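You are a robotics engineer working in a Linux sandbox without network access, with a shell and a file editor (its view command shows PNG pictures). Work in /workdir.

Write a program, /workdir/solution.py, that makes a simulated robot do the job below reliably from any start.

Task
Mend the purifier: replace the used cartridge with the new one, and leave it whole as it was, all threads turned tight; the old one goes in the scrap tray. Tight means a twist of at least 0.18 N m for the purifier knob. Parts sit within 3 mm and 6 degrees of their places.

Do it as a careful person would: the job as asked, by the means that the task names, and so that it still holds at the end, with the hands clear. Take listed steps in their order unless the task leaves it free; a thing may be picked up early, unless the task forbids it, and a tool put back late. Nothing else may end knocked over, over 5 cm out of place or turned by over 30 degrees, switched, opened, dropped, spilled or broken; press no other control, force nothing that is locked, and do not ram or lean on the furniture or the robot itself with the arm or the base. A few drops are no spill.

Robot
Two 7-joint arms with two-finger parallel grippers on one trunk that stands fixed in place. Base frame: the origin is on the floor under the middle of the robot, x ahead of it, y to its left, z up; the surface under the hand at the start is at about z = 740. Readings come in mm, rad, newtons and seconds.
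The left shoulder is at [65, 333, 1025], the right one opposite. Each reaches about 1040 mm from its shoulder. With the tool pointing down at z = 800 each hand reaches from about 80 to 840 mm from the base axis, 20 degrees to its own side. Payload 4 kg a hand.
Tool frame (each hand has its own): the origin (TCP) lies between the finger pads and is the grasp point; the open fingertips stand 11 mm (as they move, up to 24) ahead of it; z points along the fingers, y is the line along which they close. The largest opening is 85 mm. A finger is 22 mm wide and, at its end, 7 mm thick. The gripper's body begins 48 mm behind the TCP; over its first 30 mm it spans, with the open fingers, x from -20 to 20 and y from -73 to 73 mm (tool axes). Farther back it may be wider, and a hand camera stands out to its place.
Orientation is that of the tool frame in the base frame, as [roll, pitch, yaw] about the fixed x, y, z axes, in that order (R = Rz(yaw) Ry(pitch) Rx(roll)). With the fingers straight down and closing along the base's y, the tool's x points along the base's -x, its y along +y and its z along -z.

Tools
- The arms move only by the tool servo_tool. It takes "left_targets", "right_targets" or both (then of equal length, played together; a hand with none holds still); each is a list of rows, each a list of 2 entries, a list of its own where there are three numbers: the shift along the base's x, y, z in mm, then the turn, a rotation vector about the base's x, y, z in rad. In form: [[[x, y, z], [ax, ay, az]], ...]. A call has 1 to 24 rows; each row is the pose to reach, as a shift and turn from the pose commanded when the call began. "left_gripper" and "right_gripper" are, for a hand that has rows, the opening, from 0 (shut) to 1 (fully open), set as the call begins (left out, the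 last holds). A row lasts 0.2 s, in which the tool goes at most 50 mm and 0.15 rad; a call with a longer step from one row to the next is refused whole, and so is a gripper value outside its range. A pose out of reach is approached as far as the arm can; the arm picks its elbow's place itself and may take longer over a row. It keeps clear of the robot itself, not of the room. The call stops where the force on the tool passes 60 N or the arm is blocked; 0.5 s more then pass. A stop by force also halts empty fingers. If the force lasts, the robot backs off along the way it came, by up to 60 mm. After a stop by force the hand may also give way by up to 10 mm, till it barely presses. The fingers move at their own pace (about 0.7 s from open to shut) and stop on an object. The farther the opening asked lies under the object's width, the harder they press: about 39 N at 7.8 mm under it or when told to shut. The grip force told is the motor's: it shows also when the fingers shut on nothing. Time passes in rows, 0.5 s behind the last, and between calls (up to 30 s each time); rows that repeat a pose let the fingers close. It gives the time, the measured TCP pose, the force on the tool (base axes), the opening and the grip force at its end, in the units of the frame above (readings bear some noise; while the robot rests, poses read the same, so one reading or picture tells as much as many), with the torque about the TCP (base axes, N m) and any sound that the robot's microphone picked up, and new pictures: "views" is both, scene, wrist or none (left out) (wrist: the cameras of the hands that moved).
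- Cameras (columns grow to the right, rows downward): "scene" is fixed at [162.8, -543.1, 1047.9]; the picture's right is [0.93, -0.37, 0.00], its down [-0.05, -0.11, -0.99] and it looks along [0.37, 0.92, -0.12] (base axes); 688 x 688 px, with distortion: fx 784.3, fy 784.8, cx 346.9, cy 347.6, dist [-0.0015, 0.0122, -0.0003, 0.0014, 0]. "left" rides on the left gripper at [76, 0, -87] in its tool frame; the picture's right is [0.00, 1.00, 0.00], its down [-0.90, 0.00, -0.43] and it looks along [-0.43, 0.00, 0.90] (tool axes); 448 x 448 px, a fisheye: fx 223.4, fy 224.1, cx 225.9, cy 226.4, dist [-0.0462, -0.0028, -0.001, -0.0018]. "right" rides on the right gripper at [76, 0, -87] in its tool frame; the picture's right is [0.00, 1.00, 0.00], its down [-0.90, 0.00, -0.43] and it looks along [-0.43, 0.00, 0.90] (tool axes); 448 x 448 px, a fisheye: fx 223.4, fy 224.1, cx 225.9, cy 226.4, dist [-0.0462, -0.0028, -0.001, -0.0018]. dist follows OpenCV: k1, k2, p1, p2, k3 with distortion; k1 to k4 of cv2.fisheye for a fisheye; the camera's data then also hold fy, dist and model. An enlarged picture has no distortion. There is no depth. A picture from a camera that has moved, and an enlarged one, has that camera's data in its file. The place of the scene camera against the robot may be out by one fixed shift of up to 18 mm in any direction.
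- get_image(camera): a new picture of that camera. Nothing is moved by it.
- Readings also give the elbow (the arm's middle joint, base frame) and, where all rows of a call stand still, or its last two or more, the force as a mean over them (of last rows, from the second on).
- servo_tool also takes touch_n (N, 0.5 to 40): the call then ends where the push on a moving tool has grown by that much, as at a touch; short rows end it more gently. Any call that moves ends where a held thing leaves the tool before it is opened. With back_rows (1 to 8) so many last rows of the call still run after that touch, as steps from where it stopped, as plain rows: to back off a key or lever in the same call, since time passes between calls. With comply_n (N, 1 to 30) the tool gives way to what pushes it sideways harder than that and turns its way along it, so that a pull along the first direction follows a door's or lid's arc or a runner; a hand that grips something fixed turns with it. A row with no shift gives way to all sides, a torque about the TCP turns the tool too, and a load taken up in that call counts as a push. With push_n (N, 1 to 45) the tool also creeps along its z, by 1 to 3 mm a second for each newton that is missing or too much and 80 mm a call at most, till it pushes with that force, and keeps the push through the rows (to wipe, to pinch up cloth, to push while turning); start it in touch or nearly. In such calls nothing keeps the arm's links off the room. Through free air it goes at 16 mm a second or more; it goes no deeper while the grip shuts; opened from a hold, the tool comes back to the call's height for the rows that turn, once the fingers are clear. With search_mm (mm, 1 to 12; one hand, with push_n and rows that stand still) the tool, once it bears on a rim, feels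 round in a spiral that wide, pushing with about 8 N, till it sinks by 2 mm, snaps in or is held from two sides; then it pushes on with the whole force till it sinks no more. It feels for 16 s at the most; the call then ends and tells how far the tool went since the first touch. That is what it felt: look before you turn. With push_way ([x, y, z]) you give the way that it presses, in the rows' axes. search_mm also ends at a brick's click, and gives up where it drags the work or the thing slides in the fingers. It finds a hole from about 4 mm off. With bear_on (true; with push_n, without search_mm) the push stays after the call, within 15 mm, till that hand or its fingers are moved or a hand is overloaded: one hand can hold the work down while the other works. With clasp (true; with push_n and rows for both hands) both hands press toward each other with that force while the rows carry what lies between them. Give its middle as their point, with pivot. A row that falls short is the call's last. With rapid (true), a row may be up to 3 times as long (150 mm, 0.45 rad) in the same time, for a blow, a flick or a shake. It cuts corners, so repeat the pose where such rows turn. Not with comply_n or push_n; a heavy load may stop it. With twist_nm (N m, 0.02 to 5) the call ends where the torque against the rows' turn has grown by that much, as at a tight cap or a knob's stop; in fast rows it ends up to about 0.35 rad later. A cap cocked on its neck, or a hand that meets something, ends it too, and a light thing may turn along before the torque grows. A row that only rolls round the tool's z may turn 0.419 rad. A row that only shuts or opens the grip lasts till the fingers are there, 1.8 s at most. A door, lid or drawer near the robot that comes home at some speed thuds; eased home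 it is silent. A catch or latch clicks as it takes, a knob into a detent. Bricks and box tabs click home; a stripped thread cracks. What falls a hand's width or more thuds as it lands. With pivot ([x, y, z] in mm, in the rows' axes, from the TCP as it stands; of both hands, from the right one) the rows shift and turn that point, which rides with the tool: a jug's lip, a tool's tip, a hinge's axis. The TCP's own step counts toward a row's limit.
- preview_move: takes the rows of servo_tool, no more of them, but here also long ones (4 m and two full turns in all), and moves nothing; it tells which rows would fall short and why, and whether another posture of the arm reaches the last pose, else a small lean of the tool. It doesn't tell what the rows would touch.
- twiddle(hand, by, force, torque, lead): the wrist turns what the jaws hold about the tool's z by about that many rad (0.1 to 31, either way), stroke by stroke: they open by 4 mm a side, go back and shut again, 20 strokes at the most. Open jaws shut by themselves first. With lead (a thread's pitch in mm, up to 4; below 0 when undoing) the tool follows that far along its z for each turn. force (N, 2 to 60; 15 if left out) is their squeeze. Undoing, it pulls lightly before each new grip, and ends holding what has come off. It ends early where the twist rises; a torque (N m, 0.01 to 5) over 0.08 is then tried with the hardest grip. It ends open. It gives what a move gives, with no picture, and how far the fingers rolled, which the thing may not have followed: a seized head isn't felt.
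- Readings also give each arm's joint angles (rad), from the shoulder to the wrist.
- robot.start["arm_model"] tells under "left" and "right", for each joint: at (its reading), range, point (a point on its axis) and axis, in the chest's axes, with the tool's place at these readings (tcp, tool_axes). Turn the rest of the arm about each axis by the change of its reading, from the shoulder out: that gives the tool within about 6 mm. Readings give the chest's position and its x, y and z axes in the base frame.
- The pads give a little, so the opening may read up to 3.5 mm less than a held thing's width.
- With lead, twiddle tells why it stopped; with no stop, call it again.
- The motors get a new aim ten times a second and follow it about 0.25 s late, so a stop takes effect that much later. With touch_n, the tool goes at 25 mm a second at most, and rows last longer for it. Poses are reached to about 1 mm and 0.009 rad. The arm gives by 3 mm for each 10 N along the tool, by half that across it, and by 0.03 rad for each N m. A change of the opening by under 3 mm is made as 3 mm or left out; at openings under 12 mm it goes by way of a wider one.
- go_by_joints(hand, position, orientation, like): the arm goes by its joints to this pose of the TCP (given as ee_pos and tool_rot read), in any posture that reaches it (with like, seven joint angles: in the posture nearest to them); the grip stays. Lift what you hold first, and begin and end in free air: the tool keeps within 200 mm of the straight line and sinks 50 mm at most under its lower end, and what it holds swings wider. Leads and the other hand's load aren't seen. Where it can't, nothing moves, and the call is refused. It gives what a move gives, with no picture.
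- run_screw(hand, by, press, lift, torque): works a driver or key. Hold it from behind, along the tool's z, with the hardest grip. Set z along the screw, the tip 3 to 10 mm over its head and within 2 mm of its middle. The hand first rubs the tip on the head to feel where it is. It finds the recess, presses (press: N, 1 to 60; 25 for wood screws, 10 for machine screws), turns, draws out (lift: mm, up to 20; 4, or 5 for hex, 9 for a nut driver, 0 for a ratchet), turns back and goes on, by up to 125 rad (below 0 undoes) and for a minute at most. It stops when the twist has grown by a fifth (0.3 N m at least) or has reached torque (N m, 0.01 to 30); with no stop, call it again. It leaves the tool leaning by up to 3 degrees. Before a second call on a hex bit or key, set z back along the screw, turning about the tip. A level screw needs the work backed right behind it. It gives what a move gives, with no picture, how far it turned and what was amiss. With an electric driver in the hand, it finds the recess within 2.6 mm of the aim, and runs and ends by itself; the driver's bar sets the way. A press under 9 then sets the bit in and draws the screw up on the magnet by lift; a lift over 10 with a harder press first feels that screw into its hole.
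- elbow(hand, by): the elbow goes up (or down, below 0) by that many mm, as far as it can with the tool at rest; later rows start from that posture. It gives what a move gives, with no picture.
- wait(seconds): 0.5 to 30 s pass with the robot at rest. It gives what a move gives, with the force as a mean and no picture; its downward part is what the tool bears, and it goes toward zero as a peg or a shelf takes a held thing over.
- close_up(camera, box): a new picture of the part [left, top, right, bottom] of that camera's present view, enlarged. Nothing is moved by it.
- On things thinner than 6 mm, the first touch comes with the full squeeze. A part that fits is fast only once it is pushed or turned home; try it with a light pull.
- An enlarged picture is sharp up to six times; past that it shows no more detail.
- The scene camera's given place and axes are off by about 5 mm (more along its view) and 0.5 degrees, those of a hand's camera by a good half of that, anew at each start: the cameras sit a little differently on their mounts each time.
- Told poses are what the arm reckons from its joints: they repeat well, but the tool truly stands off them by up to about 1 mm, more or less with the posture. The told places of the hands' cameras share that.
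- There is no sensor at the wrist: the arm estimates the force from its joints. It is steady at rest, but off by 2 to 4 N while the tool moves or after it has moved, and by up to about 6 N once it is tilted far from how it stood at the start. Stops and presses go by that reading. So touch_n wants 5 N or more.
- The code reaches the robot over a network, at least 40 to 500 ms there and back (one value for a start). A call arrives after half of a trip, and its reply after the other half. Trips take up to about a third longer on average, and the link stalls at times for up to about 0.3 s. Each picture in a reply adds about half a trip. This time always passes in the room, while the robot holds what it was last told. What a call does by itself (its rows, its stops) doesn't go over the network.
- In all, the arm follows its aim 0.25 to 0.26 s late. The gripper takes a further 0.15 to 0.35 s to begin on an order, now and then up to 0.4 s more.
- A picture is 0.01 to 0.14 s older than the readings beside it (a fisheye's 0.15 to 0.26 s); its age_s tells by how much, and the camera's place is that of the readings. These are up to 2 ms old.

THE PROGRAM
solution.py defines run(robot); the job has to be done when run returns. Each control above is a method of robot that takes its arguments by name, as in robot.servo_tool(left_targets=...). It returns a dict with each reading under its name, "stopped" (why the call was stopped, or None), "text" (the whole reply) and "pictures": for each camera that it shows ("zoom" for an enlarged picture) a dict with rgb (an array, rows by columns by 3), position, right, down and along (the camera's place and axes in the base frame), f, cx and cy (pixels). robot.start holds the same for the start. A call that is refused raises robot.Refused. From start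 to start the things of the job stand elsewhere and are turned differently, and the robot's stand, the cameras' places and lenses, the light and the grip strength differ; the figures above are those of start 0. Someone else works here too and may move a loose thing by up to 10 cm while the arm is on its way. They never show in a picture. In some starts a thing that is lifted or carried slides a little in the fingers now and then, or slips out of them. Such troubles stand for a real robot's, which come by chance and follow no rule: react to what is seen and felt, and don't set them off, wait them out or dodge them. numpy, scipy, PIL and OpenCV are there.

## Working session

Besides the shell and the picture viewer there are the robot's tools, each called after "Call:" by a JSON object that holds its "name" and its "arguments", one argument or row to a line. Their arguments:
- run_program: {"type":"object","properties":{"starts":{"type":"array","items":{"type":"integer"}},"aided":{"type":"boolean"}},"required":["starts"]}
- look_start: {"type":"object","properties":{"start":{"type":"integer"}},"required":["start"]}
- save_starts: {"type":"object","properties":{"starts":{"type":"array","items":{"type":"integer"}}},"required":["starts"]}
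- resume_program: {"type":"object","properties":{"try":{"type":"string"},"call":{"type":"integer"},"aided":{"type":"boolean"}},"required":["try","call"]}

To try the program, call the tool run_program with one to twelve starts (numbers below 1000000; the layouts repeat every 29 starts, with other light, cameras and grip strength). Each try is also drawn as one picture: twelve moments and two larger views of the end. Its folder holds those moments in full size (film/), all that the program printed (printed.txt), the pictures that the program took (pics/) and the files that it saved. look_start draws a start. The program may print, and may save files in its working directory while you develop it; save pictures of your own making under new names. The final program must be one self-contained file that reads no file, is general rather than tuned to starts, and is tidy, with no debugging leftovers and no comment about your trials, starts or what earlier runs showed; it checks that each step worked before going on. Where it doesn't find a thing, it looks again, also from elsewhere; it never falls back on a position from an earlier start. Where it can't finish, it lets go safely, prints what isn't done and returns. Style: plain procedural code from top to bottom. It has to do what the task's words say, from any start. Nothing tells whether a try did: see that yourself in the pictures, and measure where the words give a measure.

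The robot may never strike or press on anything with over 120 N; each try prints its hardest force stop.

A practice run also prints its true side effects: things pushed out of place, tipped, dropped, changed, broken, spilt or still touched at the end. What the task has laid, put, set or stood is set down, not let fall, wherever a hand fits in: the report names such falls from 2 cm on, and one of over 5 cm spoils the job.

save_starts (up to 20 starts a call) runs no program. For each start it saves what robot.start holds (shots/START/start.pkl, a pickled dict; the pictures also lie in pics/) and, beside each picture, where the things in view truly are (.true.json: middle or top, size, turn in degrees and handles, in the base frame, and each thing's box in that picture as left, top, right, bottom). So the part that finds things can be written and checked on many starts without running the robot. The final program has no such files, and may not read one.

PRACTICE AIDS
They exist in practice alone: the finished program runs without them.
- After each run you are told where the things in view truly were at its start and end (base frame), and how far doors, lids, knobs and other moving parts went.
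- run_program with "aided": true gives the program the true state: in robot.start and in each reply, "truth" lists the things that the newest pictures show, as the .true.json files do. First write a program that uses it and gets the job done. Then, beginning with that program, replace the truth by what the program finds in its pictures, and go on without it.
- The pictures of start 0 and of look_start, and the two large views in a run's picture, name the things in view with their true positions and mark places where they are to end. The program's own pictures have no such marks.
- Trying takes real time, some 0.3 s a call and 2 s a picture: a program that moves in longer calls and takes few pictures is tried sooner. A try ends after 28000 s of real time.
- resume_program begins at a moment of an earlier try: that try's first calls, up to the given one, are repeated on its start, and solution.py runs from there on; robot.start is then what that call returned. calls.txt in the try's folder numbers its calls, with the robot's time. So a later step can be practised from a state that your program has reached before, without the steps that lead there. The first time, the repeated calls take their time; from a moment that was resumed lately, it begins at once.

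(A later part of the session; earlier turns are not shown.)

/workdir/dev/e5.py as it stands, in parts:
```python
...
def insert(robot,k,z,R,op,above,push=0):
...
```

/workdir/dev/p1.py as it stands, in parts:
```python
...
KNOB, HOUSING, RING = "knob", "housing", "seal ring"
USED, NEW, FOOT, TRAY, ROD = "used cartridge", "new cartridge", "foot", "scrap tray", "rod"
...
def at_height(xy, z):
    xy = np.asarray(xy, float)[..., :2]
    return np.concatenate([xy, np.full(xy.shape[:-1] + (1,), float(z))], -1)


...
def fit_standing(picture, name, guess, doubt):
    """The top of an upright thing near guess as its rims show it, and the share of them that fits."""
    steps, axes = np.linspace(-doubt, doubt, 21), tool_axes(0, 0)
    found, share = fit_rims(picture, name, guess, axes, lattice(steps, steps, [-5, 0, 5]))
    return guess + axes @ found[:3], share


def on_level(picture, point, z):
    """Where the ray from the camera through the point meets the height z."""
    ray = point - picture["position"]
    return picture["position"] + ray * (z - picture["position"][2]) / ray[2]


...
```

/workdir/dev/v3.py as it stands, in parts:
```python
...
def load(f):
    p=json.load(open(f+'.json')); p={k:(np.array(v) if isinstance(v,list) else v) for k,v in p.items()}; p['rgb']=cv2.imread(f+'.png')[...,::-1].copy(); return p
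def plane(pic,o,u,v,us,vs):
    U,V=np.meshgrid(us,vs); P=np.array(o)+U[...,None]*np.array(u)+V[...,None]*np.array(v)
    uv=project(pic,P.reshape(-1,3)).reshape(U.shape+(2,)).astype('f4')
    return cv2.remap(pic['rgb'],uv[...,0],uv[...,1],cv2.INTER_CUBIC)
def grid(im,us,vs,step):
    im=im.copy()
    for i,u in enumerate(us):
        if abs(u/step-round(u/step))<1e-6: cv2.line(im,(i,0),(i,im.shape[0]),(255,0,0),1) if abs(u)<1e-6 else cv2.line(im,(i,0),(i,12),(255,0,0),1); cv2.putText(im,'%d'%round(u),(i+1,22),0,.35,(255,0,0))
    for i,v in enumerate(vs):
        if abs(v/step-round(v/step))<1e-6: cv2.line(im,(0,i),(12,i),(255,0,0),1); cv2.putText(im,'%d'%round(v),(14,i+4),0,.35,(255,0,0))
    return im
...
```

View /workdir/dev/a.png

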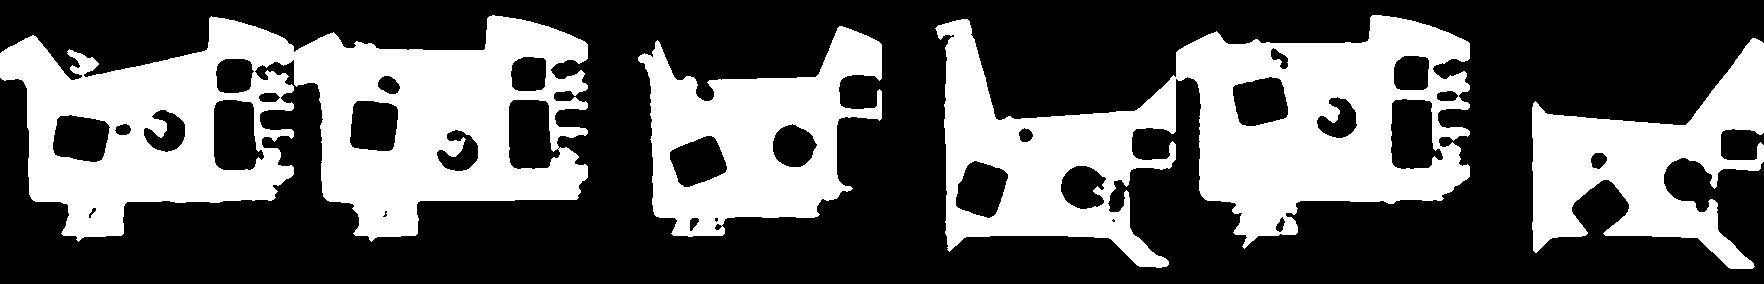

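```bash
cd /workdir; ls; ls dev runs; cat dev/p1.py
```

```text
dev
pics
runs
shots
solution.py
start0
dev:
a.png
e1.py
e2.py
e3.py
e4.py
e5.py
e6.py
e7.py
lib.py
m_left_0.png
m_left_12.png
m_left_24.png
m_scene_0.png
m_scene_12.png
m_scene_24.png
mont.py
p1.py
summ.py
t1.py
v1.py
v2.py
v3.py
v4.py

runs:
002_start1
004_start1
005_start0
006_start0
007_start0
008_start0
009_start0
010_start1
010_start27
010_start6
010_start7
011_start11
011_start14
011_start16
011_start2
011_start27
011_start6
"""Replace the cartridge of the water purifier.

The left hand takes the purifier apart (knob, housing, seal ring, used cartridge), stands the
used cartridge in the scrap tray and builds the purifier up again round the new one. Every thing
is measured with the hand's camera just before it is taken or built upon.

Lengths are in mm, angles in rad. A thing's place is the middle of its top. A pose of the hand is
[x, y, z, heading, lean]: the heading is the way from the TCP to the camera seen from above, the
lean tips the fingers from straight down toward that way.
"""
from collections import namedtuple
from types import SimpleNamespace

import cv2
import numpy as np
from scipy import ndimage
from scipy.optimize import least_squares
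from scipy.spatial.transform import Rotation

# ---------------------------------------------------------------- the robot and the things

TABLE = 740.0
UP = np.array([0.0, 0.0, 1.0])
SHOULDER = np.array([65.0, 333.0, 1025.0])
ARM_LENGTH = 715.0                      # shoulder to wrist, with a little to spare
HAND_LENGTH = 310.0                     # wrist to TCP
CAMERA = np.array([76.0, 0.0, -87.0])   # in the tool frame
ROD_TOP = TABLE + 135.0
TRAVEL = ROD_TOP + 22.0                 # nothing that the hand carries hangs lower on the way

KNOB, HOUSING, RING = "knob", "housing", "seal ring"
USED, NEW, FOOT, TRAY, ROD = "used cartridge", "new cartridge", "foot", "scrap tray", "rod"

# seat: its top over the table when built in; grip: the TCP's height over its top when held
Part = namedtuple("Part", "radius height seat grip")
PARTS = {
    KNOB: Part(18.5, 24.0, 148.0, 1.5),
    HOUSING: Part(29.0, 102.0, 124.0, -8.0),
    RING: Part(19.0, 16.0, 118.0, 8.5),
    USED: Part(22.0, 80.0, 102.0, -7.0),
    NEW: Part(22.0, 80.0, 102.0, -7.0),
    FOOT: Part(65.0, 22.0, 22.0, None),
    TRAY: Part(85.0, 30.0, None, None),
}

# Circular edges: radius, depth under the top, and which side of them the camera sees.
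RIMS = {
    KNOB: [(18.3, 5.7, "far"), (18.3, 24.0, "near")],
    HOUSING: [(28.9, 0.2, "all"), (4.7, 0.0, "all")],
    RING: [(18.9, 0.3, "all"), (6.5, 0.0, "all")],
    USED: [(21.9, 0.3, "all"), (12.5, 0.0, "all")],
    NEW: [(21.9, 0.3, "all"), (12.5, 0.0, "all")],
    FOOT: [(9.7, -7.0, "all"), (34.5, -8.0, "all")],
    ROD: [(4.0, 1.0, "all")],
}

# Colours on circles round a thing's place: colour, radius, and the share of the circle it needs.
LOOKS = {
    KNOB: [("dark", 7, 0.6), ("dark", 14, 0.7), ("not dark", 24, 0.6)],
    HOUSING: [("spot", 1, 0.7), ("white", 13, 0.8), ("white", 24, 0.8), ("not white", 36, 0.5)],
    RING: [("blue", 11, 0.8), ("blue", 16, 0.8), ("not blue", 25, 0.6)],
    USED: [("not tan", 4, 0.6), ("tan", 15, 0.8), ("tan", 19, 0.8), ("not tan", 28, 0.5)],
    NEW: [("dark", 5, 0.7), ("white", 15, 0.8), ("white", 19, 0.8), ("not white", 28, 0.5)],
    FOOT: [("not table", 35, 0.7), ("white", 52, 0.5), ("table", 74, 0.5)],
    TRAY: [("red", 35, 0.6), ("red", 50, 0.7), ("red", 65, 0.3), ("not red", 92, 0.7)],
}

# The middle line of the spout: outward from the rod, to the left of that, height over the table.
BEND = np.linspace(0.0, np.pi, 13)
SPOUT = np.stack([55 + 18.5 * (1 - np.cos(BEND)), 19 * (1 - np.cos(BEND)), 95 + 26 * np.sin(BEND)], 1)

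# The map of the table: one point for each cell.
CELL = 3.0
GRID = np.stack(np.meshgrid(np.arange(150, 1000, CELL), np.arange(-200, 680, CELL), indexing="ij"), -1)


class Setback(Exception):
    """A step went wrong; it may be tried again."""


class Stuck(Exception):
    """The job can't be finished."""


def at_height(xy, z):
    xy = np.asarray(xy, float)[..., :2]
    return np.concatenate([xy, np.full(xy.shape[:-1] + (1,), float(z))], -1)


def circle(count):
    angles = np.linspace(0, 2 * np.pi, count, endpoint=False)
    return np.stack([np.cos(angles), np.sin(angles), np.zeros(count)], 1)


def tool_axes(heading, lean):
    return Rotation.from_euler("yz", [-lean, heading]).as_matrix() @ np.diag([1.0, -1.0, -1.0])


def spout_line(foot, angle):
    return at_height(foot, TABLE) + Rotation.from_euler("z", angle).apply(SPOUT)


# ---------------------------------------------------------------- pictures

def remounted(picture, mount):
    """The picture with its camera shifted by mount[:3] and turned by mount[3:], in its own axes."""
    axes = np.stack([picture["right"], picture["down"], picture["along"]], 1)
    right, down, along = (axes @ Rotation.from_rotvec(mount[3:]).as_matrix()).T
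    return dict(picture, position=picture["position"] + axes @ mount[:3], right=right, down=down, along=along)


def project(picture, points):
    """Pixels of points in a fisheye or an enlarged picture."""
    rays = points - picture["position"]
    x, y, z = rays @ picture["right"], rays @ picture["down"], rays @ picture["along"]
    if picture.get("model") == "fisheye":
        across = np.hypot(x, y) + 1e-9
        angle = np.minimum(np.arctan2(across, z), 1.6)
        scale = angle * np.polyval(np.append(picture["dist"][::-1], 1.0), angle ** 2) / across
    else:
        scale = 1 / z
    return np.stack([picture["cx"] + picture["f"] * x * scale,
                     picture["cy"] + picture.get("fy", picture["f"]) * y * scale], -1)


def sample(image, pixels):
    """The image's values at pixels given as a table of [column, row]."""
    return cv2.remap(image, pixels.astype(np.float32), None, cv2.INTER_LINEAR)


def tones(picture):
    """Per pixel, in logarithms: red over green, blue over green, and brightness."""
    log = np.log(cv2.GaussianBlur(picture["rgb"].astype(np.float32), (0, 0), 1.0) + 8)
    return np.dstack([log[..., 0] - log[..., 1], log[..., 2] - log[..., 1], log.mean(2)])


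def table_tint(pictures):
    """The table's two colour tones: the commonest ones where the work lies."""
    x, y = GRID[..., 0], GRID[..., 1]
    points = at_height(GRID[(x > 400) & (x < 620) & (y > 60) & (y < 440)], TABLE)[None]
    seen = np.concatenate([sample(tones(p), project(p, points))[0, :, :2] for p in pictures])
    tint = np.median(seen, 0)
    for _ in range(3):
        tint = np.median(seen[np.linalg.norm(seen - tint, axis=1) < 0.06], 0)
    return tint


def colour_masks(picture, tint, hidden):
    """Which pixels have which colour. hidden: outlines, as points in space, of what blocks the view."""
    tone = tones(picture)
    red, blue = tone[..., 0] - tint[0], tone[..., 1] - tint[1]
    paleness = (0.05 * red + 0.12 * blue) / 0.0169     # 0 on the table, 1 on white and grey things
    off_hue = np.abs(0.92 * red - 0.38 * blue)
    rows, columns = np.indices(red.shape)
    seen = (np.hypot(columns - picture["cx"], rows - picture["cy"]) < 0.48 * len(rows)).astype(np.uint8)
    for points in hidden:
        cv2.fillConvexPoly(seen, cv2.convexHull(project(picture, points).astype(np.int32)), 0)
    green = (paleness < 0.5) & (paleness > -2) & (off_hue < 0.07) & (seen > 0)
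    light = tone[..., 2] - np.median(tone[..., 2][green if green.any() else seen > 0])
    grey = (off_hue < 0.2) & (paleness > -0.3) & (paleness < 2.6)
    masks = {
        "seen": seen > 0,
        "table": green & (light > -1.0),
        "white": grey & (paleness > 0.4) & (light > -0.4),
        "dark": (grey & (light < -0.35)) | ((light < -1.0) & (red < 0.4) & (red > -0.3)),
        "spot": tone[..., 2] < cv2.GaussianBlur(tone[..., 2], (0, 0), 5.0) - 0.15,
        "blue": (red < -0.25) & (blue > 0.5),
        "tan": (red > 0.12) & (red < 0.45) & (blue < -0.15),
        "red": red > 0.5,
    }
    return {name: (mask & (seen > 0)).astype(np.float32) for name, mask in masks.items()}


def match(pictures, looks, xy, z):
    """How well (0 to 1, a little more for a full match) the looks fit at the places xy, z."""
    score, fullness = np.ones(len(xy)), np.zeros(len(xy))
    for colour, radius, share in looks:
        points = at_height(xy, z)[:, None] + radius * circle(16)
        hits, seen = 0.0, 0.0
        for picture in pictures:
            pixels = project(picture, points)
            hits = hits + sample(picture["masks"][colour.replace("not ", "")], pixels).sum(1)
            seen = seen + sample(picture["masks"]["seen"], pixels).sum(1)
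        part = (seen - hits if colour.startswith("not ") else hits) / np.maximum(seen, 12)
        score *= np.minimum(part / share, 1)
        fullness += part / len(looks)
    return score * (0.8 + 0.25 * fullness)


def best_match(pictures, name, xy, z):
    """The place among xy that looks most like the thing, to half a millimetre, and its score."""
    best = xy[np.argmax(match(pictures, LOOKS[name], xy, z))]
    steps = np.arange(-8, 8.1, 0.5)
    near = best + np.stack(np.meshgrid(steps, steps), -1).reshape(-1, 2)
    score = match(pictures, LOOKS[name], near, z)
    return at_height(near[score >= score.max() - 0.01].mean(0), z), score.max()


def free_table(pictures):
    """The cells of the map where the bare table shows."""
    pixels = [project(p, at_height(GRID, TABLE)) for p in pictures]
    votes = sum(sample(p["masks"]["table"], at) for p, at in zip(pictures, pixels))
    seen = sum(sample(p["masks"]["seen"], at) for p, at in zip(pictures, pixels))
    free = (votes > np.maximum(0.4 * seen, 0.5)).astype(np.uint8)
    labels, _ = ndimage.label(ndimage.binary_opening(cv2.medianBlur(free, 5), iterations=2))
    return labels == 1 + np.argmax(np.bincount(labels.ravel(), minlength=2)[1:])


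def spout_angle(pictures, foot):
    """The way in which the spout stands: where its bend shows as a line on any ground."""
    angles = np.radians(np.arange(0, 360, 2.0))
    lines = np.stack([spout_line(foot, angle)[2:] for angle in angles])
    way = lines[:, -1:] - lines[:, :1]
    side = np.cross(UP, way / np.linalg.norm(way, axis=-1, keepdims=True)) * 9
    score = np.zeros(len(angles))
    for picture in pictures:
        tone = tones(picture) * np.float32([3, 3, 1])
        middle, left, right = (sample(tone, project(picture, lines + k * side)) for k in (0, 1, -1))
        ridge = np.minimum(np.linalg.norm(middle - left, axis=-1), np.linalg.norm(middle - right, axis=-1))
        ridge = np.clip(ridge - 0.5 * np.linalg.norm(left - right, axis=-1), 0, 0.3)
        score += (ridge * sample(picture["masks"]["seen"], project(picture, lines))).sum(1)
    return angles[np.argmax(ndimage.gaussian_filter1d(score, 1.0, mode="wrap"))]


def fit_rims(picture, name, top, axes, shifts, tilts=(0.0,), held=False):
    """Fit a thing's rims to the edges in an enlarged picture.

    The thing is sought at top + axes @ shift, upright along -axes[:, 2] but for a tilt about
    axes[:, 1]; shifts and tilts are the first guesses. A held thing's tilt is fitted too.
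    Returns [shift, tilt] and the share of the rims that lies on an edge.
    """
    around = circle(72)
    if held:
        around = around[np.abs(around[:, 1]) < 0.9]     # the pads hide the rest
    flat, depths = [], []
    for radius, depth, side in RIMS[name]:
        facing = around @ ((picture["position"] - top) @ axes) > radius
        shown = around[{"all": facing | ~facing, "near": facing, "far": ~facing}[side]]
        flat.append(np.hstack([radius * shown[:, :2], np.full((len(shown), 1), depth)]))
        depths.append(np.cross(UP, shown))
    points, tangents = np.concatenate(flat), np.concatenate(depths)

    def pixels(shift, tilt, model=points):
        turned = model @ tool_axes(0, tilt).T * [1, -1, -1]
        return project(picture, top + (turned + shift) @ axes.T)

    def normals(shift, tilt):
        along = pixels(shift, tilt, points + 0.01 * tangents) - pixels(shift, tilt)
        return along[:, ::-1] * [1, -1] / np.linalg.norm(along, axis=1, keepdims=True)

    scale = picture["f"] / np.linalg.norm(top - picture["position"])     # pixels to the mm
    image = np.log(cv2.GaussianBlur(picture["rgb"].astype(np.float32), (0, 0), max(1.0, 0.2 * scale)) + 25)
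    dx, dy = (cv2.Sobel(image, -1, *order, scale=scale / 8) for order in ((1, 0), (0, 1)))
    tensor = np.dstack([(dx * dx).sum(2), 2 * (dx * dy).sum(2), (dy * dy).sum(2)])
    grain = np.sqrt(np.median(tensor[..., 0] + tensor[..., 2]))

    def edge(field, at, normal):
        weights = np.stack([normal[..., 0] ** 2, normal[..., 0] * normal[..., 1], normal[..., 1] ** 2], -1)
        return np.sqrt(np.maximum((sample(field, at) * weights).sum(-1), 0))

    blurred, guesses = cv2.GaussianBlur(tensor, (0, 0), 0.4 * scale), []
    for tilt in tilts:
        strength = edge(blurred, pixels(shifts[:, None], tilt), normals(np.zeros(3), tilt))
        score = (strength / (strength + 4 * grain)).mean(1)
        guesses.append((score.max(), tuple(shifts[np.argmax(score)]) + (tilt,)))
    found = np.array(max(guesses)[1])

    free = 4 if held else 3
    for band in (1.5, 1.0, 0.6, 0.6):
        normal = normals(found[:3], found[3])
        steps = np.linspace(-band, band, 41) * scale
        lines = pixels(found[:3], found[3])[:, None] + normal[:, None] * steps[:, None]
        strength = edge(tensor, lines, normal[:, None])
        peak = np.argmax(strength, 1)
        marks = lines[np.arange(len(lines)), peak]
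        clear = (strength.max(1) > 2 * grain) & (peak > 0) & (peak < len(steps) - 1)
        if clear.sum() < 12:
            return found, 0.0

        def misses(values):
            values = np.append(values, found[free:])
            return ((pixels(values[:3], values[3]) - marks) * normal).sum(1)[clear] / scale

        found[:free] = least_squares(misses, found[:free], loss="cauchy", f_scale=0.15,
                                     x_scale=[1, 1, 3, 0.03][:free], max_nfev=30).x
    return found, np.sum(np.abs(misses(found[:free])) < 0.35) / len(points)


def lattice(*spans):
    """All combinations of the values in the spans, as rows."""
    return np.stack(np.meshgrid(*spans), -1).reshape(-1, len(spans)).astype(float)


def fit_standing(picture, name, guess, doubt):
    """The top of an upright thing near guess as its rims show it, and the share of them that fits."""
    steps, axes = np.linspace(-doubt, doubt, 21), tool_axes(0, 0)
    found, share = fit_rims(picture, name, guess, axes, lattice(steps, steps, [-5, 0, 5]))
    return guess + axes @ found[:3], share


def on_level(picture, point, z):
    """Where the ray from the camera through the point meets the height z."""
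    ray = point - picture["position"]
    return picture["position"] + ray * (z - picture["position"][2]) / ray[2]


def solve_mount(views, z):
    """The error of the camera's mount from views (picture, fitted point) of one point at height z."""
    marks = [project(picture, point) for picture, point in views]

    def misses(values):
        point = at_height(values[6:], z)
        errors = [(project(remounted(picture, values[:6]), point) - mark)
                  * np.linalg.norm(point - picture["position"]) / picture["f"]
                  for (picture, _), mark in zip(views, marks)]
        return np.concatenate(errors + [0.15 * values[:6] / [2.5, 2.5, 2.5, 0.005, 0.005, 0.005]])

    start = np.append(np.zeros(6), np.mean([point[:2] for _, point in views], 0))
    solution = least_squares(misses, start, x_scale=[1, 1, 1, 0.005, 0.005, 0.005, 1, 1])
    return solution.x[:6], at_height(solution.x[6:], z), np.abs(solution.fun[:-6]).max()
```

```bash
cd /workdir; cat dev/t1.py; cat dev/lib.py; cat dev/e7.py; cat dev/summ.py; cat dev/v3.py; nproc; free -g
```

```text
import sys,pickle,glob,time; sys.path.insert(0,'dev')
from p1 import *
np.set_printoptions(precision=2,suppress=True,linewidth=200)
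def hand(pic):
    A=np.stack([pic['right'],pic['down'],pic['along']],1); M=np.array([[0,1,0],[-.903,0,-.43],[-.43,0,.903]]).T
    R=A@M.T; p=pic['position']-R@CAMERA
    return [p+lattice([-20,14],[-75,75],[-80,14])@R.T]
ims=[]
for d in sorted(glob.glob('runs/011_*')):
    D=pickle.load(open(d+'/data.pkl','rb')); T=D['T']; t=time.time()
    tint=table_tint(D['survey']); pics=[dict(p,masks=colour_masks(p,tint,hand(p))) for p in D['survey']]
    free=free_table(pics); ims.append(free[::-1,::-1].astype('u1')*255)
    xy=GRID[::2,::2].reshape(-1,2); out=[]
    for n,tn,z in ((FOOT,'purifier knob',762),(KNOB,'purifier knob',884),(NEW,'new cartridge',820),(TRAY,'scrap tray',760)):
        p,s=best_match(pics,n,xy,z); e=p[:2]-T[tn]['centre'][:2]
        sc=match(pics,LOOKS[n],xy,z); far=np.linalg.norm(xy-T[tn]['centre'][:2],axis=1)>50
        out.append(f'{n[:4]} {e} {s:.2f}/{sc[far].max():.2f}')
    k=np.array(T['purifier knob']['centre'])
    a=np.degrees(spout_angle(pics,k))-T['purifier foot']['yaw']-90
    print(d[9:],*out,'spout',(a+180)%360-180,'t %.1f'%(time.time()-t))
    V=[]
    for p in D['cal']:
        q,s=fit_standing(p,KNOB,at_height(k,888),7); V.append((p,q-[0,0,10])); print('  ',q-at_height(k,888),'%.2f'%s,end='')
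    m,pt,res=solve_mount(V,878); print('\n   mount',m[:3],m[3:]*1000,pt-k,'res %.2f'%res)
    c=at_height(T['new cartridge']['centre'],820); p=remounted(D['cart'][1],m); q,s=fit_standing(p,NEW,c,5); print('   cart',q-c,on_level(p,q,820)-c,s)
cv2.imwrite('dev/a.png',np.hstack(ims))
import numpy as np, cv2
from scipy.spatial.transform import Rotation as Rot
def R_of(rpy): return Rot.from_euler('xyz', rpy).as_matrix()
DOWN = np.diag([-1.0, 1.0, -1.0])
def down(yaw): return Rot.from_euler('z', yaw).as_matrix() @ DOWN
ST = {}
def note(r, tag=''):
    for k in r:
        if k not in ('pictures',): ST[k] = r[k]
    return r
def pose(h): return np.array(ST[h+'_ee_pos'], float), R_of(ST[h+'_tool_rot'])
def show(r, tag=''):
    print('##', tag); print(r['text'])
def brief(r,h,tag=''):
    print(tag, 't',r['clock'], 'pos', r[h+'_ee_pos'], 'rot', r[h+'_tool_rot'], 'F', r[h+'_force'], 'T', r[h+'_torque'], 'w', r[h+'_gripper_width'], r[h+'_gripper_force'], 'stop', r['stopped'])
    ex=[l for l in r['text'].split('\n') if not l.startswith(('clock','left_','right_','chest'))]
    if ex: print('    ',ex)
def move(robot, h, p=None, R=None, step=40., astep=0.13, hold=0, **kw):
    p0, R0 = pose(h)
    d = np.zeros(3) if p is None else np.array(p, float) - p0
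    a = np.zeros(3) if R is None else Rot.from_matrix(R @ R0.T).as_rotvec()
    n = max(1, int(np.ceil(max(np.linalg.norm(d)/step, np.linalg.norm(a)/astep))))
    if 'grip' in kw: kw[h+'_gripper'] = kw.pop('grip')
    done=0
    while done<n:
        m=min(24-hold,n-done)
        rows = [[list(map(float,d*(i+1)/n)), list(map(float,a*(i+1)/n))] for i in range(m)]
        done+=m
        if done==n: rows += [rows[-1]]*hold
        r = note(robot.servo_tool(**{h+'_targets': rows}, **kw))
        if r['stopped']: break
    return r
def project(pic, P):
    P = np.atleast_2d(np.array(P, float)) - pic['position']
    x, y, z = P @ pic['right'], P @ pic['down'], P @ pic['along']
    fy = pic.get('fy', pic['f']); k = pic.get('dist')
    if pic.get('model') == 'fisheye':
        r = np.hypot(x, y) + 1e-9; t = np.arctan2(r, z)
        td = t*(1+k[0]*t**2+k[1]*t**4+k[2]*t**6+k[3]*t**8)
        u, v = x/r*td, y/r*td
    else:
        u, v = x/z, y/z
        if k is not None:
            r2=u*u+v*v; s=1+k[0]*r2+k[1]*r2**2+k[4]*r2**3
            u,v=u*s+2*k[2]*u*v+k[3]*(r2+2*u*u), v*s+k[2]*(r2+2*v*v)+2*k[3]*u*v
    return np.stack([pic['cx']+pic['f']*u, pic['cy']+fy*v], -1)
def truth(r):
    return {t['name']:t for t in r.get('truth',[]) if 'centre' in t}
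def zoom(robot, cam, pic, P, half):
    p=project(pic,P)[0]
    return robot.close_up(camera=cam, box=[int(p[0]-half),int(p[1]-half),int(p[0]+half),int(p[1]+half)])
def tr(r):
    for n,t in truth(r).items():
        if any(k in n for k in('purifier','cartridge','cap','seal')): print('      ',n,t['centre'],t['size'],t['yaw'],t['tilt'],t['foot_top_z'])
import pickle
H='left'
def b(r,tag=''):
    ex=[l[:110] for l in r['text'].split('\n') if not l.startswith(('clock','left_','right_','chest','left joints allow'))]
    LOG.append(' '.join(map(str,(tag,r['clock'],r[H+'_ee_pos'],r[H+'_joint angles'],r[H+'_elbow'],ex))))
LOG=[]
def run(robot):
    note(robot.start); T=truth(robot.start); out={'survey':[],'cal':[],'cart':[]}
    k=np.array(T['purifier knob']['centre']); c=np.array(T['new cartridge']['centre']); fy=np.radians(T['purifier foot']['yaw']+90)
    move(robot,'right',[380,-300,1120])
    try:
        r=note(robot.go_by_joints(hand=H,position=[460,280,1080],orientation=[np.pi,0,0],like=[0.15,0.2,0,1.5,0,1.45,0.15])); b(r,'joints')
    except robot.Refused as e:
        print('refused',e); return
    for p in ([460,300,1060],[620,300,1060],[620,130,1060],[460,130,1060]):
        r=move(robot,H,p,down(-np.pi),step=50,views='wrist',hold=1); b(r); out['survey'].append(r['pictures'][H]); T.update(truth(r))
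    out['T']=T
    for yaw,off,z in ((-3.14,76,1000),(-3.14,76,925),(-3.14,0,925),(-4.6,0,925),(-2.2,0,925),(-0.8,0,925),(-0.8,0,1000)):
        R=down(yaw); p=k-R[:,0]*off; p[2]=z
        r=move(robot,H,p,R,step=50,hold=2); b(r,yaw)
        cam=dict(robot.start['pictures'][H]); p0=np.array(robot.start[H+'_ee_pos']); R0=R_of(robot.start[H+'_tool_rot']); p1,R1=pose(H); D=R1@R0.T
        cam['position']=p1+D@(cam['position']-p0)
        for a in ('right','down','along'): cam[a]=D@cam[a]
        d=np.linalg.norm(cam['position']-[k[0],k[1],864])
        z=zoom(robot,H,cam,[k[0],k[1],864],max(38,223*45/d))['pictures']['zoom']; z['tcp']=p1; z['R']=R1; out['cal'].append(z)
    move(robot,H,None,down(-3.14))
    r=move(robot,H,[c[0]-76,c[1],1000]); b(r)
    r=move(robot,H,[c[0]-76,c[1],920],views='wrist',hold=2); b(r); out['cart'].append(r['pictures'][H])
    out['cart'].append(zoom(robot,H,r['pictures'][H],[c[0],c[1],820],50)['pictures']['zoom'])
    pickle.dump(out,open('data.pkl','wb')); open('log.txt','w').write('\n'.join(LOG)+'\n')
import json,pickle,numpy as np,cv2
def truth(s):
    T={}
    for c in ('scene','left','right'):
        for t in json.load(open(f'shots/{s}/pics/000_{c}.true.json'))['things']:
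            if 'centre' in t: T.setdefault(t['name'],t)
    return T
if __name__=='__main__':
  for s in range(29):
    T=truth(s); S=pickle.load(open(f'shots/{s}/start.pkl','rb'))
    print(s,'L',S['left_ee_pos'],'R',S['right_ee_pos'],'cam',S['pictures']['scene']['position'],S['pictures']['scene']['f'],S['pictures']['scene']['rgb'].shape)
    for n in T:
        if any(k in n for k in('purifier','cartridge','scrap','leaflet')): print('    ',n,T[n]['centre'],T[n]['size'],T[n]['yaw'],T[n]['foot_top_z'])
    print('     others:',[(n,T[n]['centre'][:2],T[n]['foot_top_z'][1]) for n in T if not any(k in n for k in('purifier','cartridge','scrap','leaflet'))][:4])
  for c,n,sz in (('scene',4,480),('left',4,448)):
    for b in range(0,29,12):
        ims=[cv2.resize(cv2.imread(f'shots/{s}/pics/000_{c}.png'),(sz,sz),interpolation=cv2.INTER_AREA) for s in range(b,min(b+12,29))]
        for i,im in enumerate(ims): cv2.putText(im,str(b+i),(5,25),0,0.8,(0,0,255),2)
        while len(ims)%n: ims.append(ims[0]*0)
        cv2.imwrite(f'dev/m_{c}_{b}.png',np.vstack([np.hstack(ims[i:i+n]) for i in range(0,len(ims),n)]))
import sys,pickle,json; sys.path.insert(0,'dev')
from lib import *
def load(f):
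    p=json.load(open(f+'.json')); p={k:(np.array(v) if isinstance(v,list) else v) for k,v in p.items()}; p['rgb']=cv2.imread(f+'.png')[...,::-1].copy(); return p
def plane(pic,o,u,v,us,vs):
    U,V=np.meshgrid(us,vs); P=np.array(o)+U[...,None]*np.array(u)+V[...,None]*np.array(v)
    uv=project(pic,P.reshape(-1,3)).reshape(U.shape+(2,)).astype('f4')
    return cv2.remap(pic['rgb'],uv[...,0],uv[...,1],cv2.INTER_CUBIC)
def grid(im,us,vs,step):
    im=im.copy()
    for i,u in enumerate(us):
        if abs(u/step-round(u/step))<1e-6: cv2.line(im,(i,0),(i,im.shape[0]),(255,0,0),1) if abs(u)<1e-6 else cv2.line(im,(i,0),(i,12),(255,0,0),1); cv2.putText(im,'%d'%round(u),(i+1,22),0,.35,(255,0,0))
    for i,v in enumerate(vs):
        if abs(v/step-round(v/step))<1e-6: cv2.line(im,(0,i),(12,i),(255,0,0),1); cv2.putText(im,'%d'%round(v),(14,i+4),0,.35,(255,0,0))
    return im
if __name__=='__main__':
    pic=load('runs/008_start0/pics/093_zoom'); d=np.array([555,152,0])-pic['position']; d[2]=0; d/=np.linalg.norm(d); u=np.array([d[1],-d[0],0])
    us=np.arange(-280,281)*.25; vs=890-np.arange(0,640)*.25
    A=grid(plane(pic,[555,152,0],u,[0,0,1],us,vs),us,vs,10)
    D=pickle.load(open('runs/011_start6/data.pkl','rb')); 
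    ims=[A]
    p=D['survey'][3]; k=D['T']['purifier knob']['centre']
    pic=load('runs/005_start0/pics/022_zoom'); us2=np.arange(-280,281)*.125; vs2=910-np.arange(0,640)*.125
    ims.append(grid(plane(pic,[555,152,0],u,[0,0,1],us2,vs2),us2,vs2,5))
    pic=load('runs/004_start1/pics/004_zoom'); us3=np.arange(-200,361)*.3125;vs3=np.arange(-320,320)*.3125
    y=np.radians(-78+90); ims.append(grid(plane(pic,[416,50,862],[np.cos(y),np.sin(y),0],[np.sin(y),-np.cos(y),0],us3,vs3),us3,vs3,10))
    cv2.imwrite('dev/a.png',np.hstack(ims)[...,::-1])
2
               total        used        free      shared  buff/cache   available
Mem:               3           0           3           0           0           3
Swap:              0           0           0
```

```bash
cd /workdir; ls runs/007_start0/pics | grep png | tr '\n' ' '; echo; ls runs/008_start0/pics | grep png | tr '\n' ' '; echo; cat dev/mont.py; python3 dev/mont.py dev/a.png 8 224 runs/008_start0/pics/*zoom.png
```

```text
033_left.png 034_scene.png 039_left.png 040_zoom.png 042_zoom.png 044_left.png 045_zoom.png 050_left.png 051_zoom.png 052_zoom.png 058_left.png 059_zoom.png 061_scene.png 062_left.png 063_zoom.png 
065_zoom.png 067_scene.png 069_left.png 070_zoom.png 074_left.png 075_zoom.png 081_left.png 082_zoom.png 085_left.png 086_zoom.png 090_left.png 092_zoom.png 093_zoom.png 094_left.png 099_left.png 100_zoom.png 102_left.png 103_zoom.png 106_left.png 107_zoom.png 111_left.png 112_zoom.png 119_left.png 120_zoom.png 122_left.png 123_zoom.png 127_left.png 128_zoom.png 135_left.png 136_zoom.png 138_left.png 139_zoom.png 143_left.png 144_zoom.png 152_left.png 153_zoom.png 155_left.png 156_zoom.png 160_left.png 161_zoom.png 165_left.png 166_zoom.png 
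import sys,cv2,numpy as np,os
# mont.py out cols size files...
out,n,sz=sys.argv[1],int(sys.argv[2]),int(sys.argv[3])
ims=[]
for f in sys.argv[4:]:
    im=cv2.imread(f); h,w=im.shape[:2]; s=sz/max(h,w)
    im=cv2.resize(im,(int(w*s),int(h*s)),interpolation=cv2.INTER_AREA if s<1 else cv2.INTER_CUBIC)
    c=np.zeros((sz,sz,3),np.uint8); c[:im.shape[0],:im.shape[1]]=im
    t=f.replace('runs/','').replace('/pics/',' ').replace('.png','')
    cv2.putText(c,t[-30:],(3,14),0,0.45,(0,0,255),1); ims.append(c)
while len(ims)%n: ims.append(ims[0]*0)
cv2.imwrite(out,np.vstack([np.hstack(ims[i:i+n]) for i in range(0,len(ims),n)]))
```

View /workdir/dev/a.png

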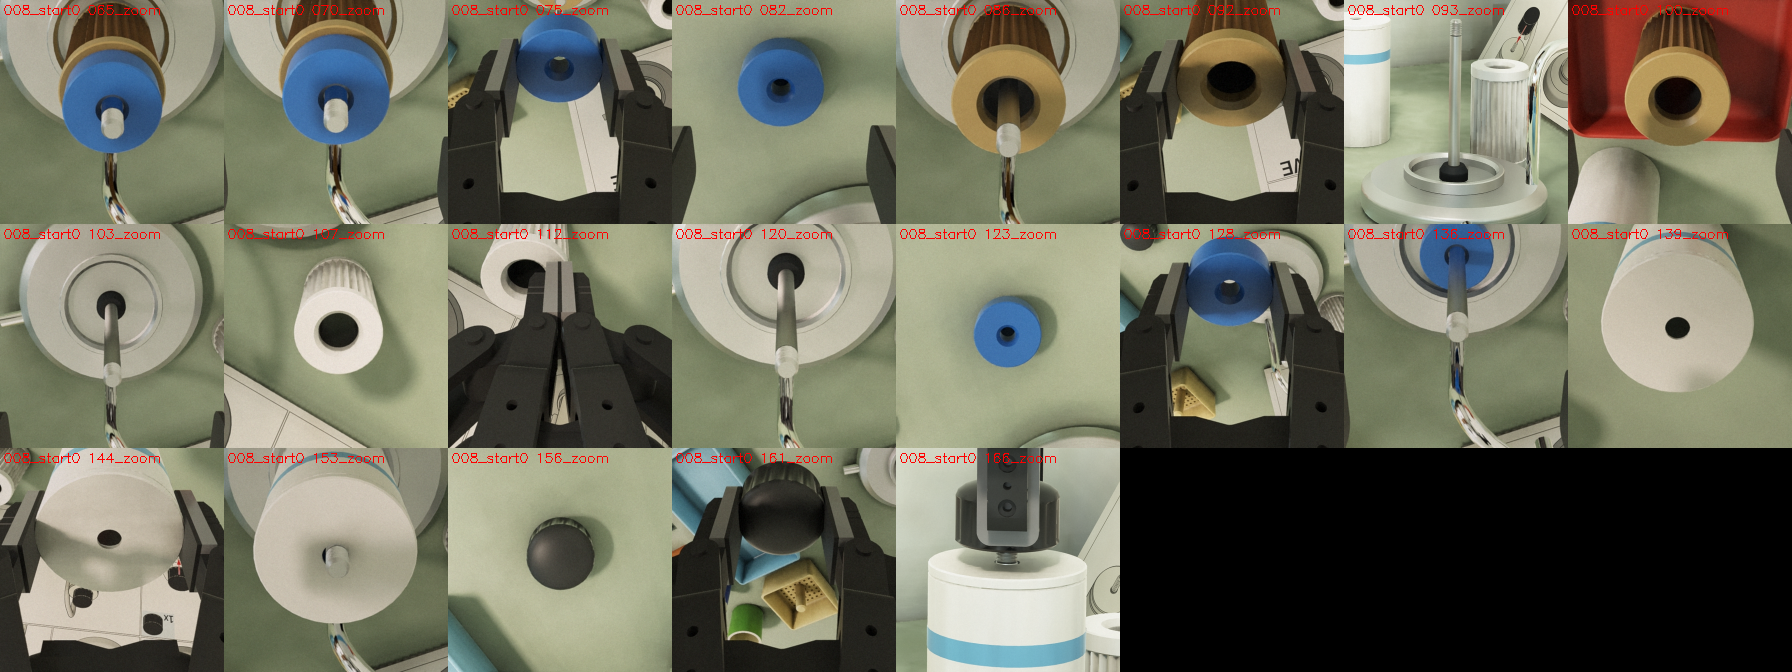

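```bash
cd /workdir; cat > dev/v5.py <<'E'
import sys,pickle; sys.path.insert(0,'dev')
from v3 import load,plane,grid
import p1
from p1 import *
ims=[]
def rect(pic,name,guess,z,half=32):
    q,s=fit_standing(pic,name,np.array(guess,float),8); q=on_level(pic,q,z); print(name,q,s)
    us=np.linspace(-half,half,449)[:-1]
    im=plane(pic,q,[0,-1,0],[-1,0,0],us,us)
    ims.append(grid(im,us,us,4))
def L(n): return load('runs/008_start0/pics/%03d_zoom'%n)
def ctr(pic,z,u=224,v=224):
    r=pic['along']+pic['right']*(u-pic['cx'])/pic['f']+pic['down']*(v-pic['cy'])/pic['f']; return pic['position']+r*(z-pic['position'][2])/r[2]
rect(L(107),NEW,ctr(L(107),820,228,215),820)
rect(L(86),USED,ctr(L(86),842,226,210),842)
rect(L(123),RING,ctr(L(123),756,224,222),756)
rect(L(139),HOUSING,ctr(L(139),842,220,205),842)
rect(L(103),FOOT,ctr(L(103),762,224,160),762,64)
rect(L(103),ROD,ctr(L(103),875,226,300),875,16)
rect(L(70),RING,ctr(L(70),858,224,200),858)
D=pickle.load(open('runs/011_start6/data.pkl','rb'))
rect(D['cart'][1],NEW,at_height(D['T']['new cartridge']['centre'],820),820)
cv2.imwrite('dev/a.png',np.vstack([np.hstack(ims[:4]),np.hstack(ims[4:])])[...,::-1])
E
python3 dev/v5.py
```

```text
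new cartridge [630.82707545 220.26329571 820.        ] 0.625
used cartridge [552.09560617 153.31915991 842.        ] 0.7430555555555556
seal ring [416.63195407 180.82498802 756.        ] 0.8541666666666666
housing [555.77028596 328.36522862 842.        ] 0.8611111111111112
foot [551.75181834 153.29795063 762.        ] 0.5555555555555556
rod [541.81623159 159.76031699 875.        ] 0.5972222222222222
seal ring [551.48264086 153.85562589 858.        ] 0.7638888888888888
new cartridge [525.15071577 290.19049675 820.        ] 0.7152777777777778
```

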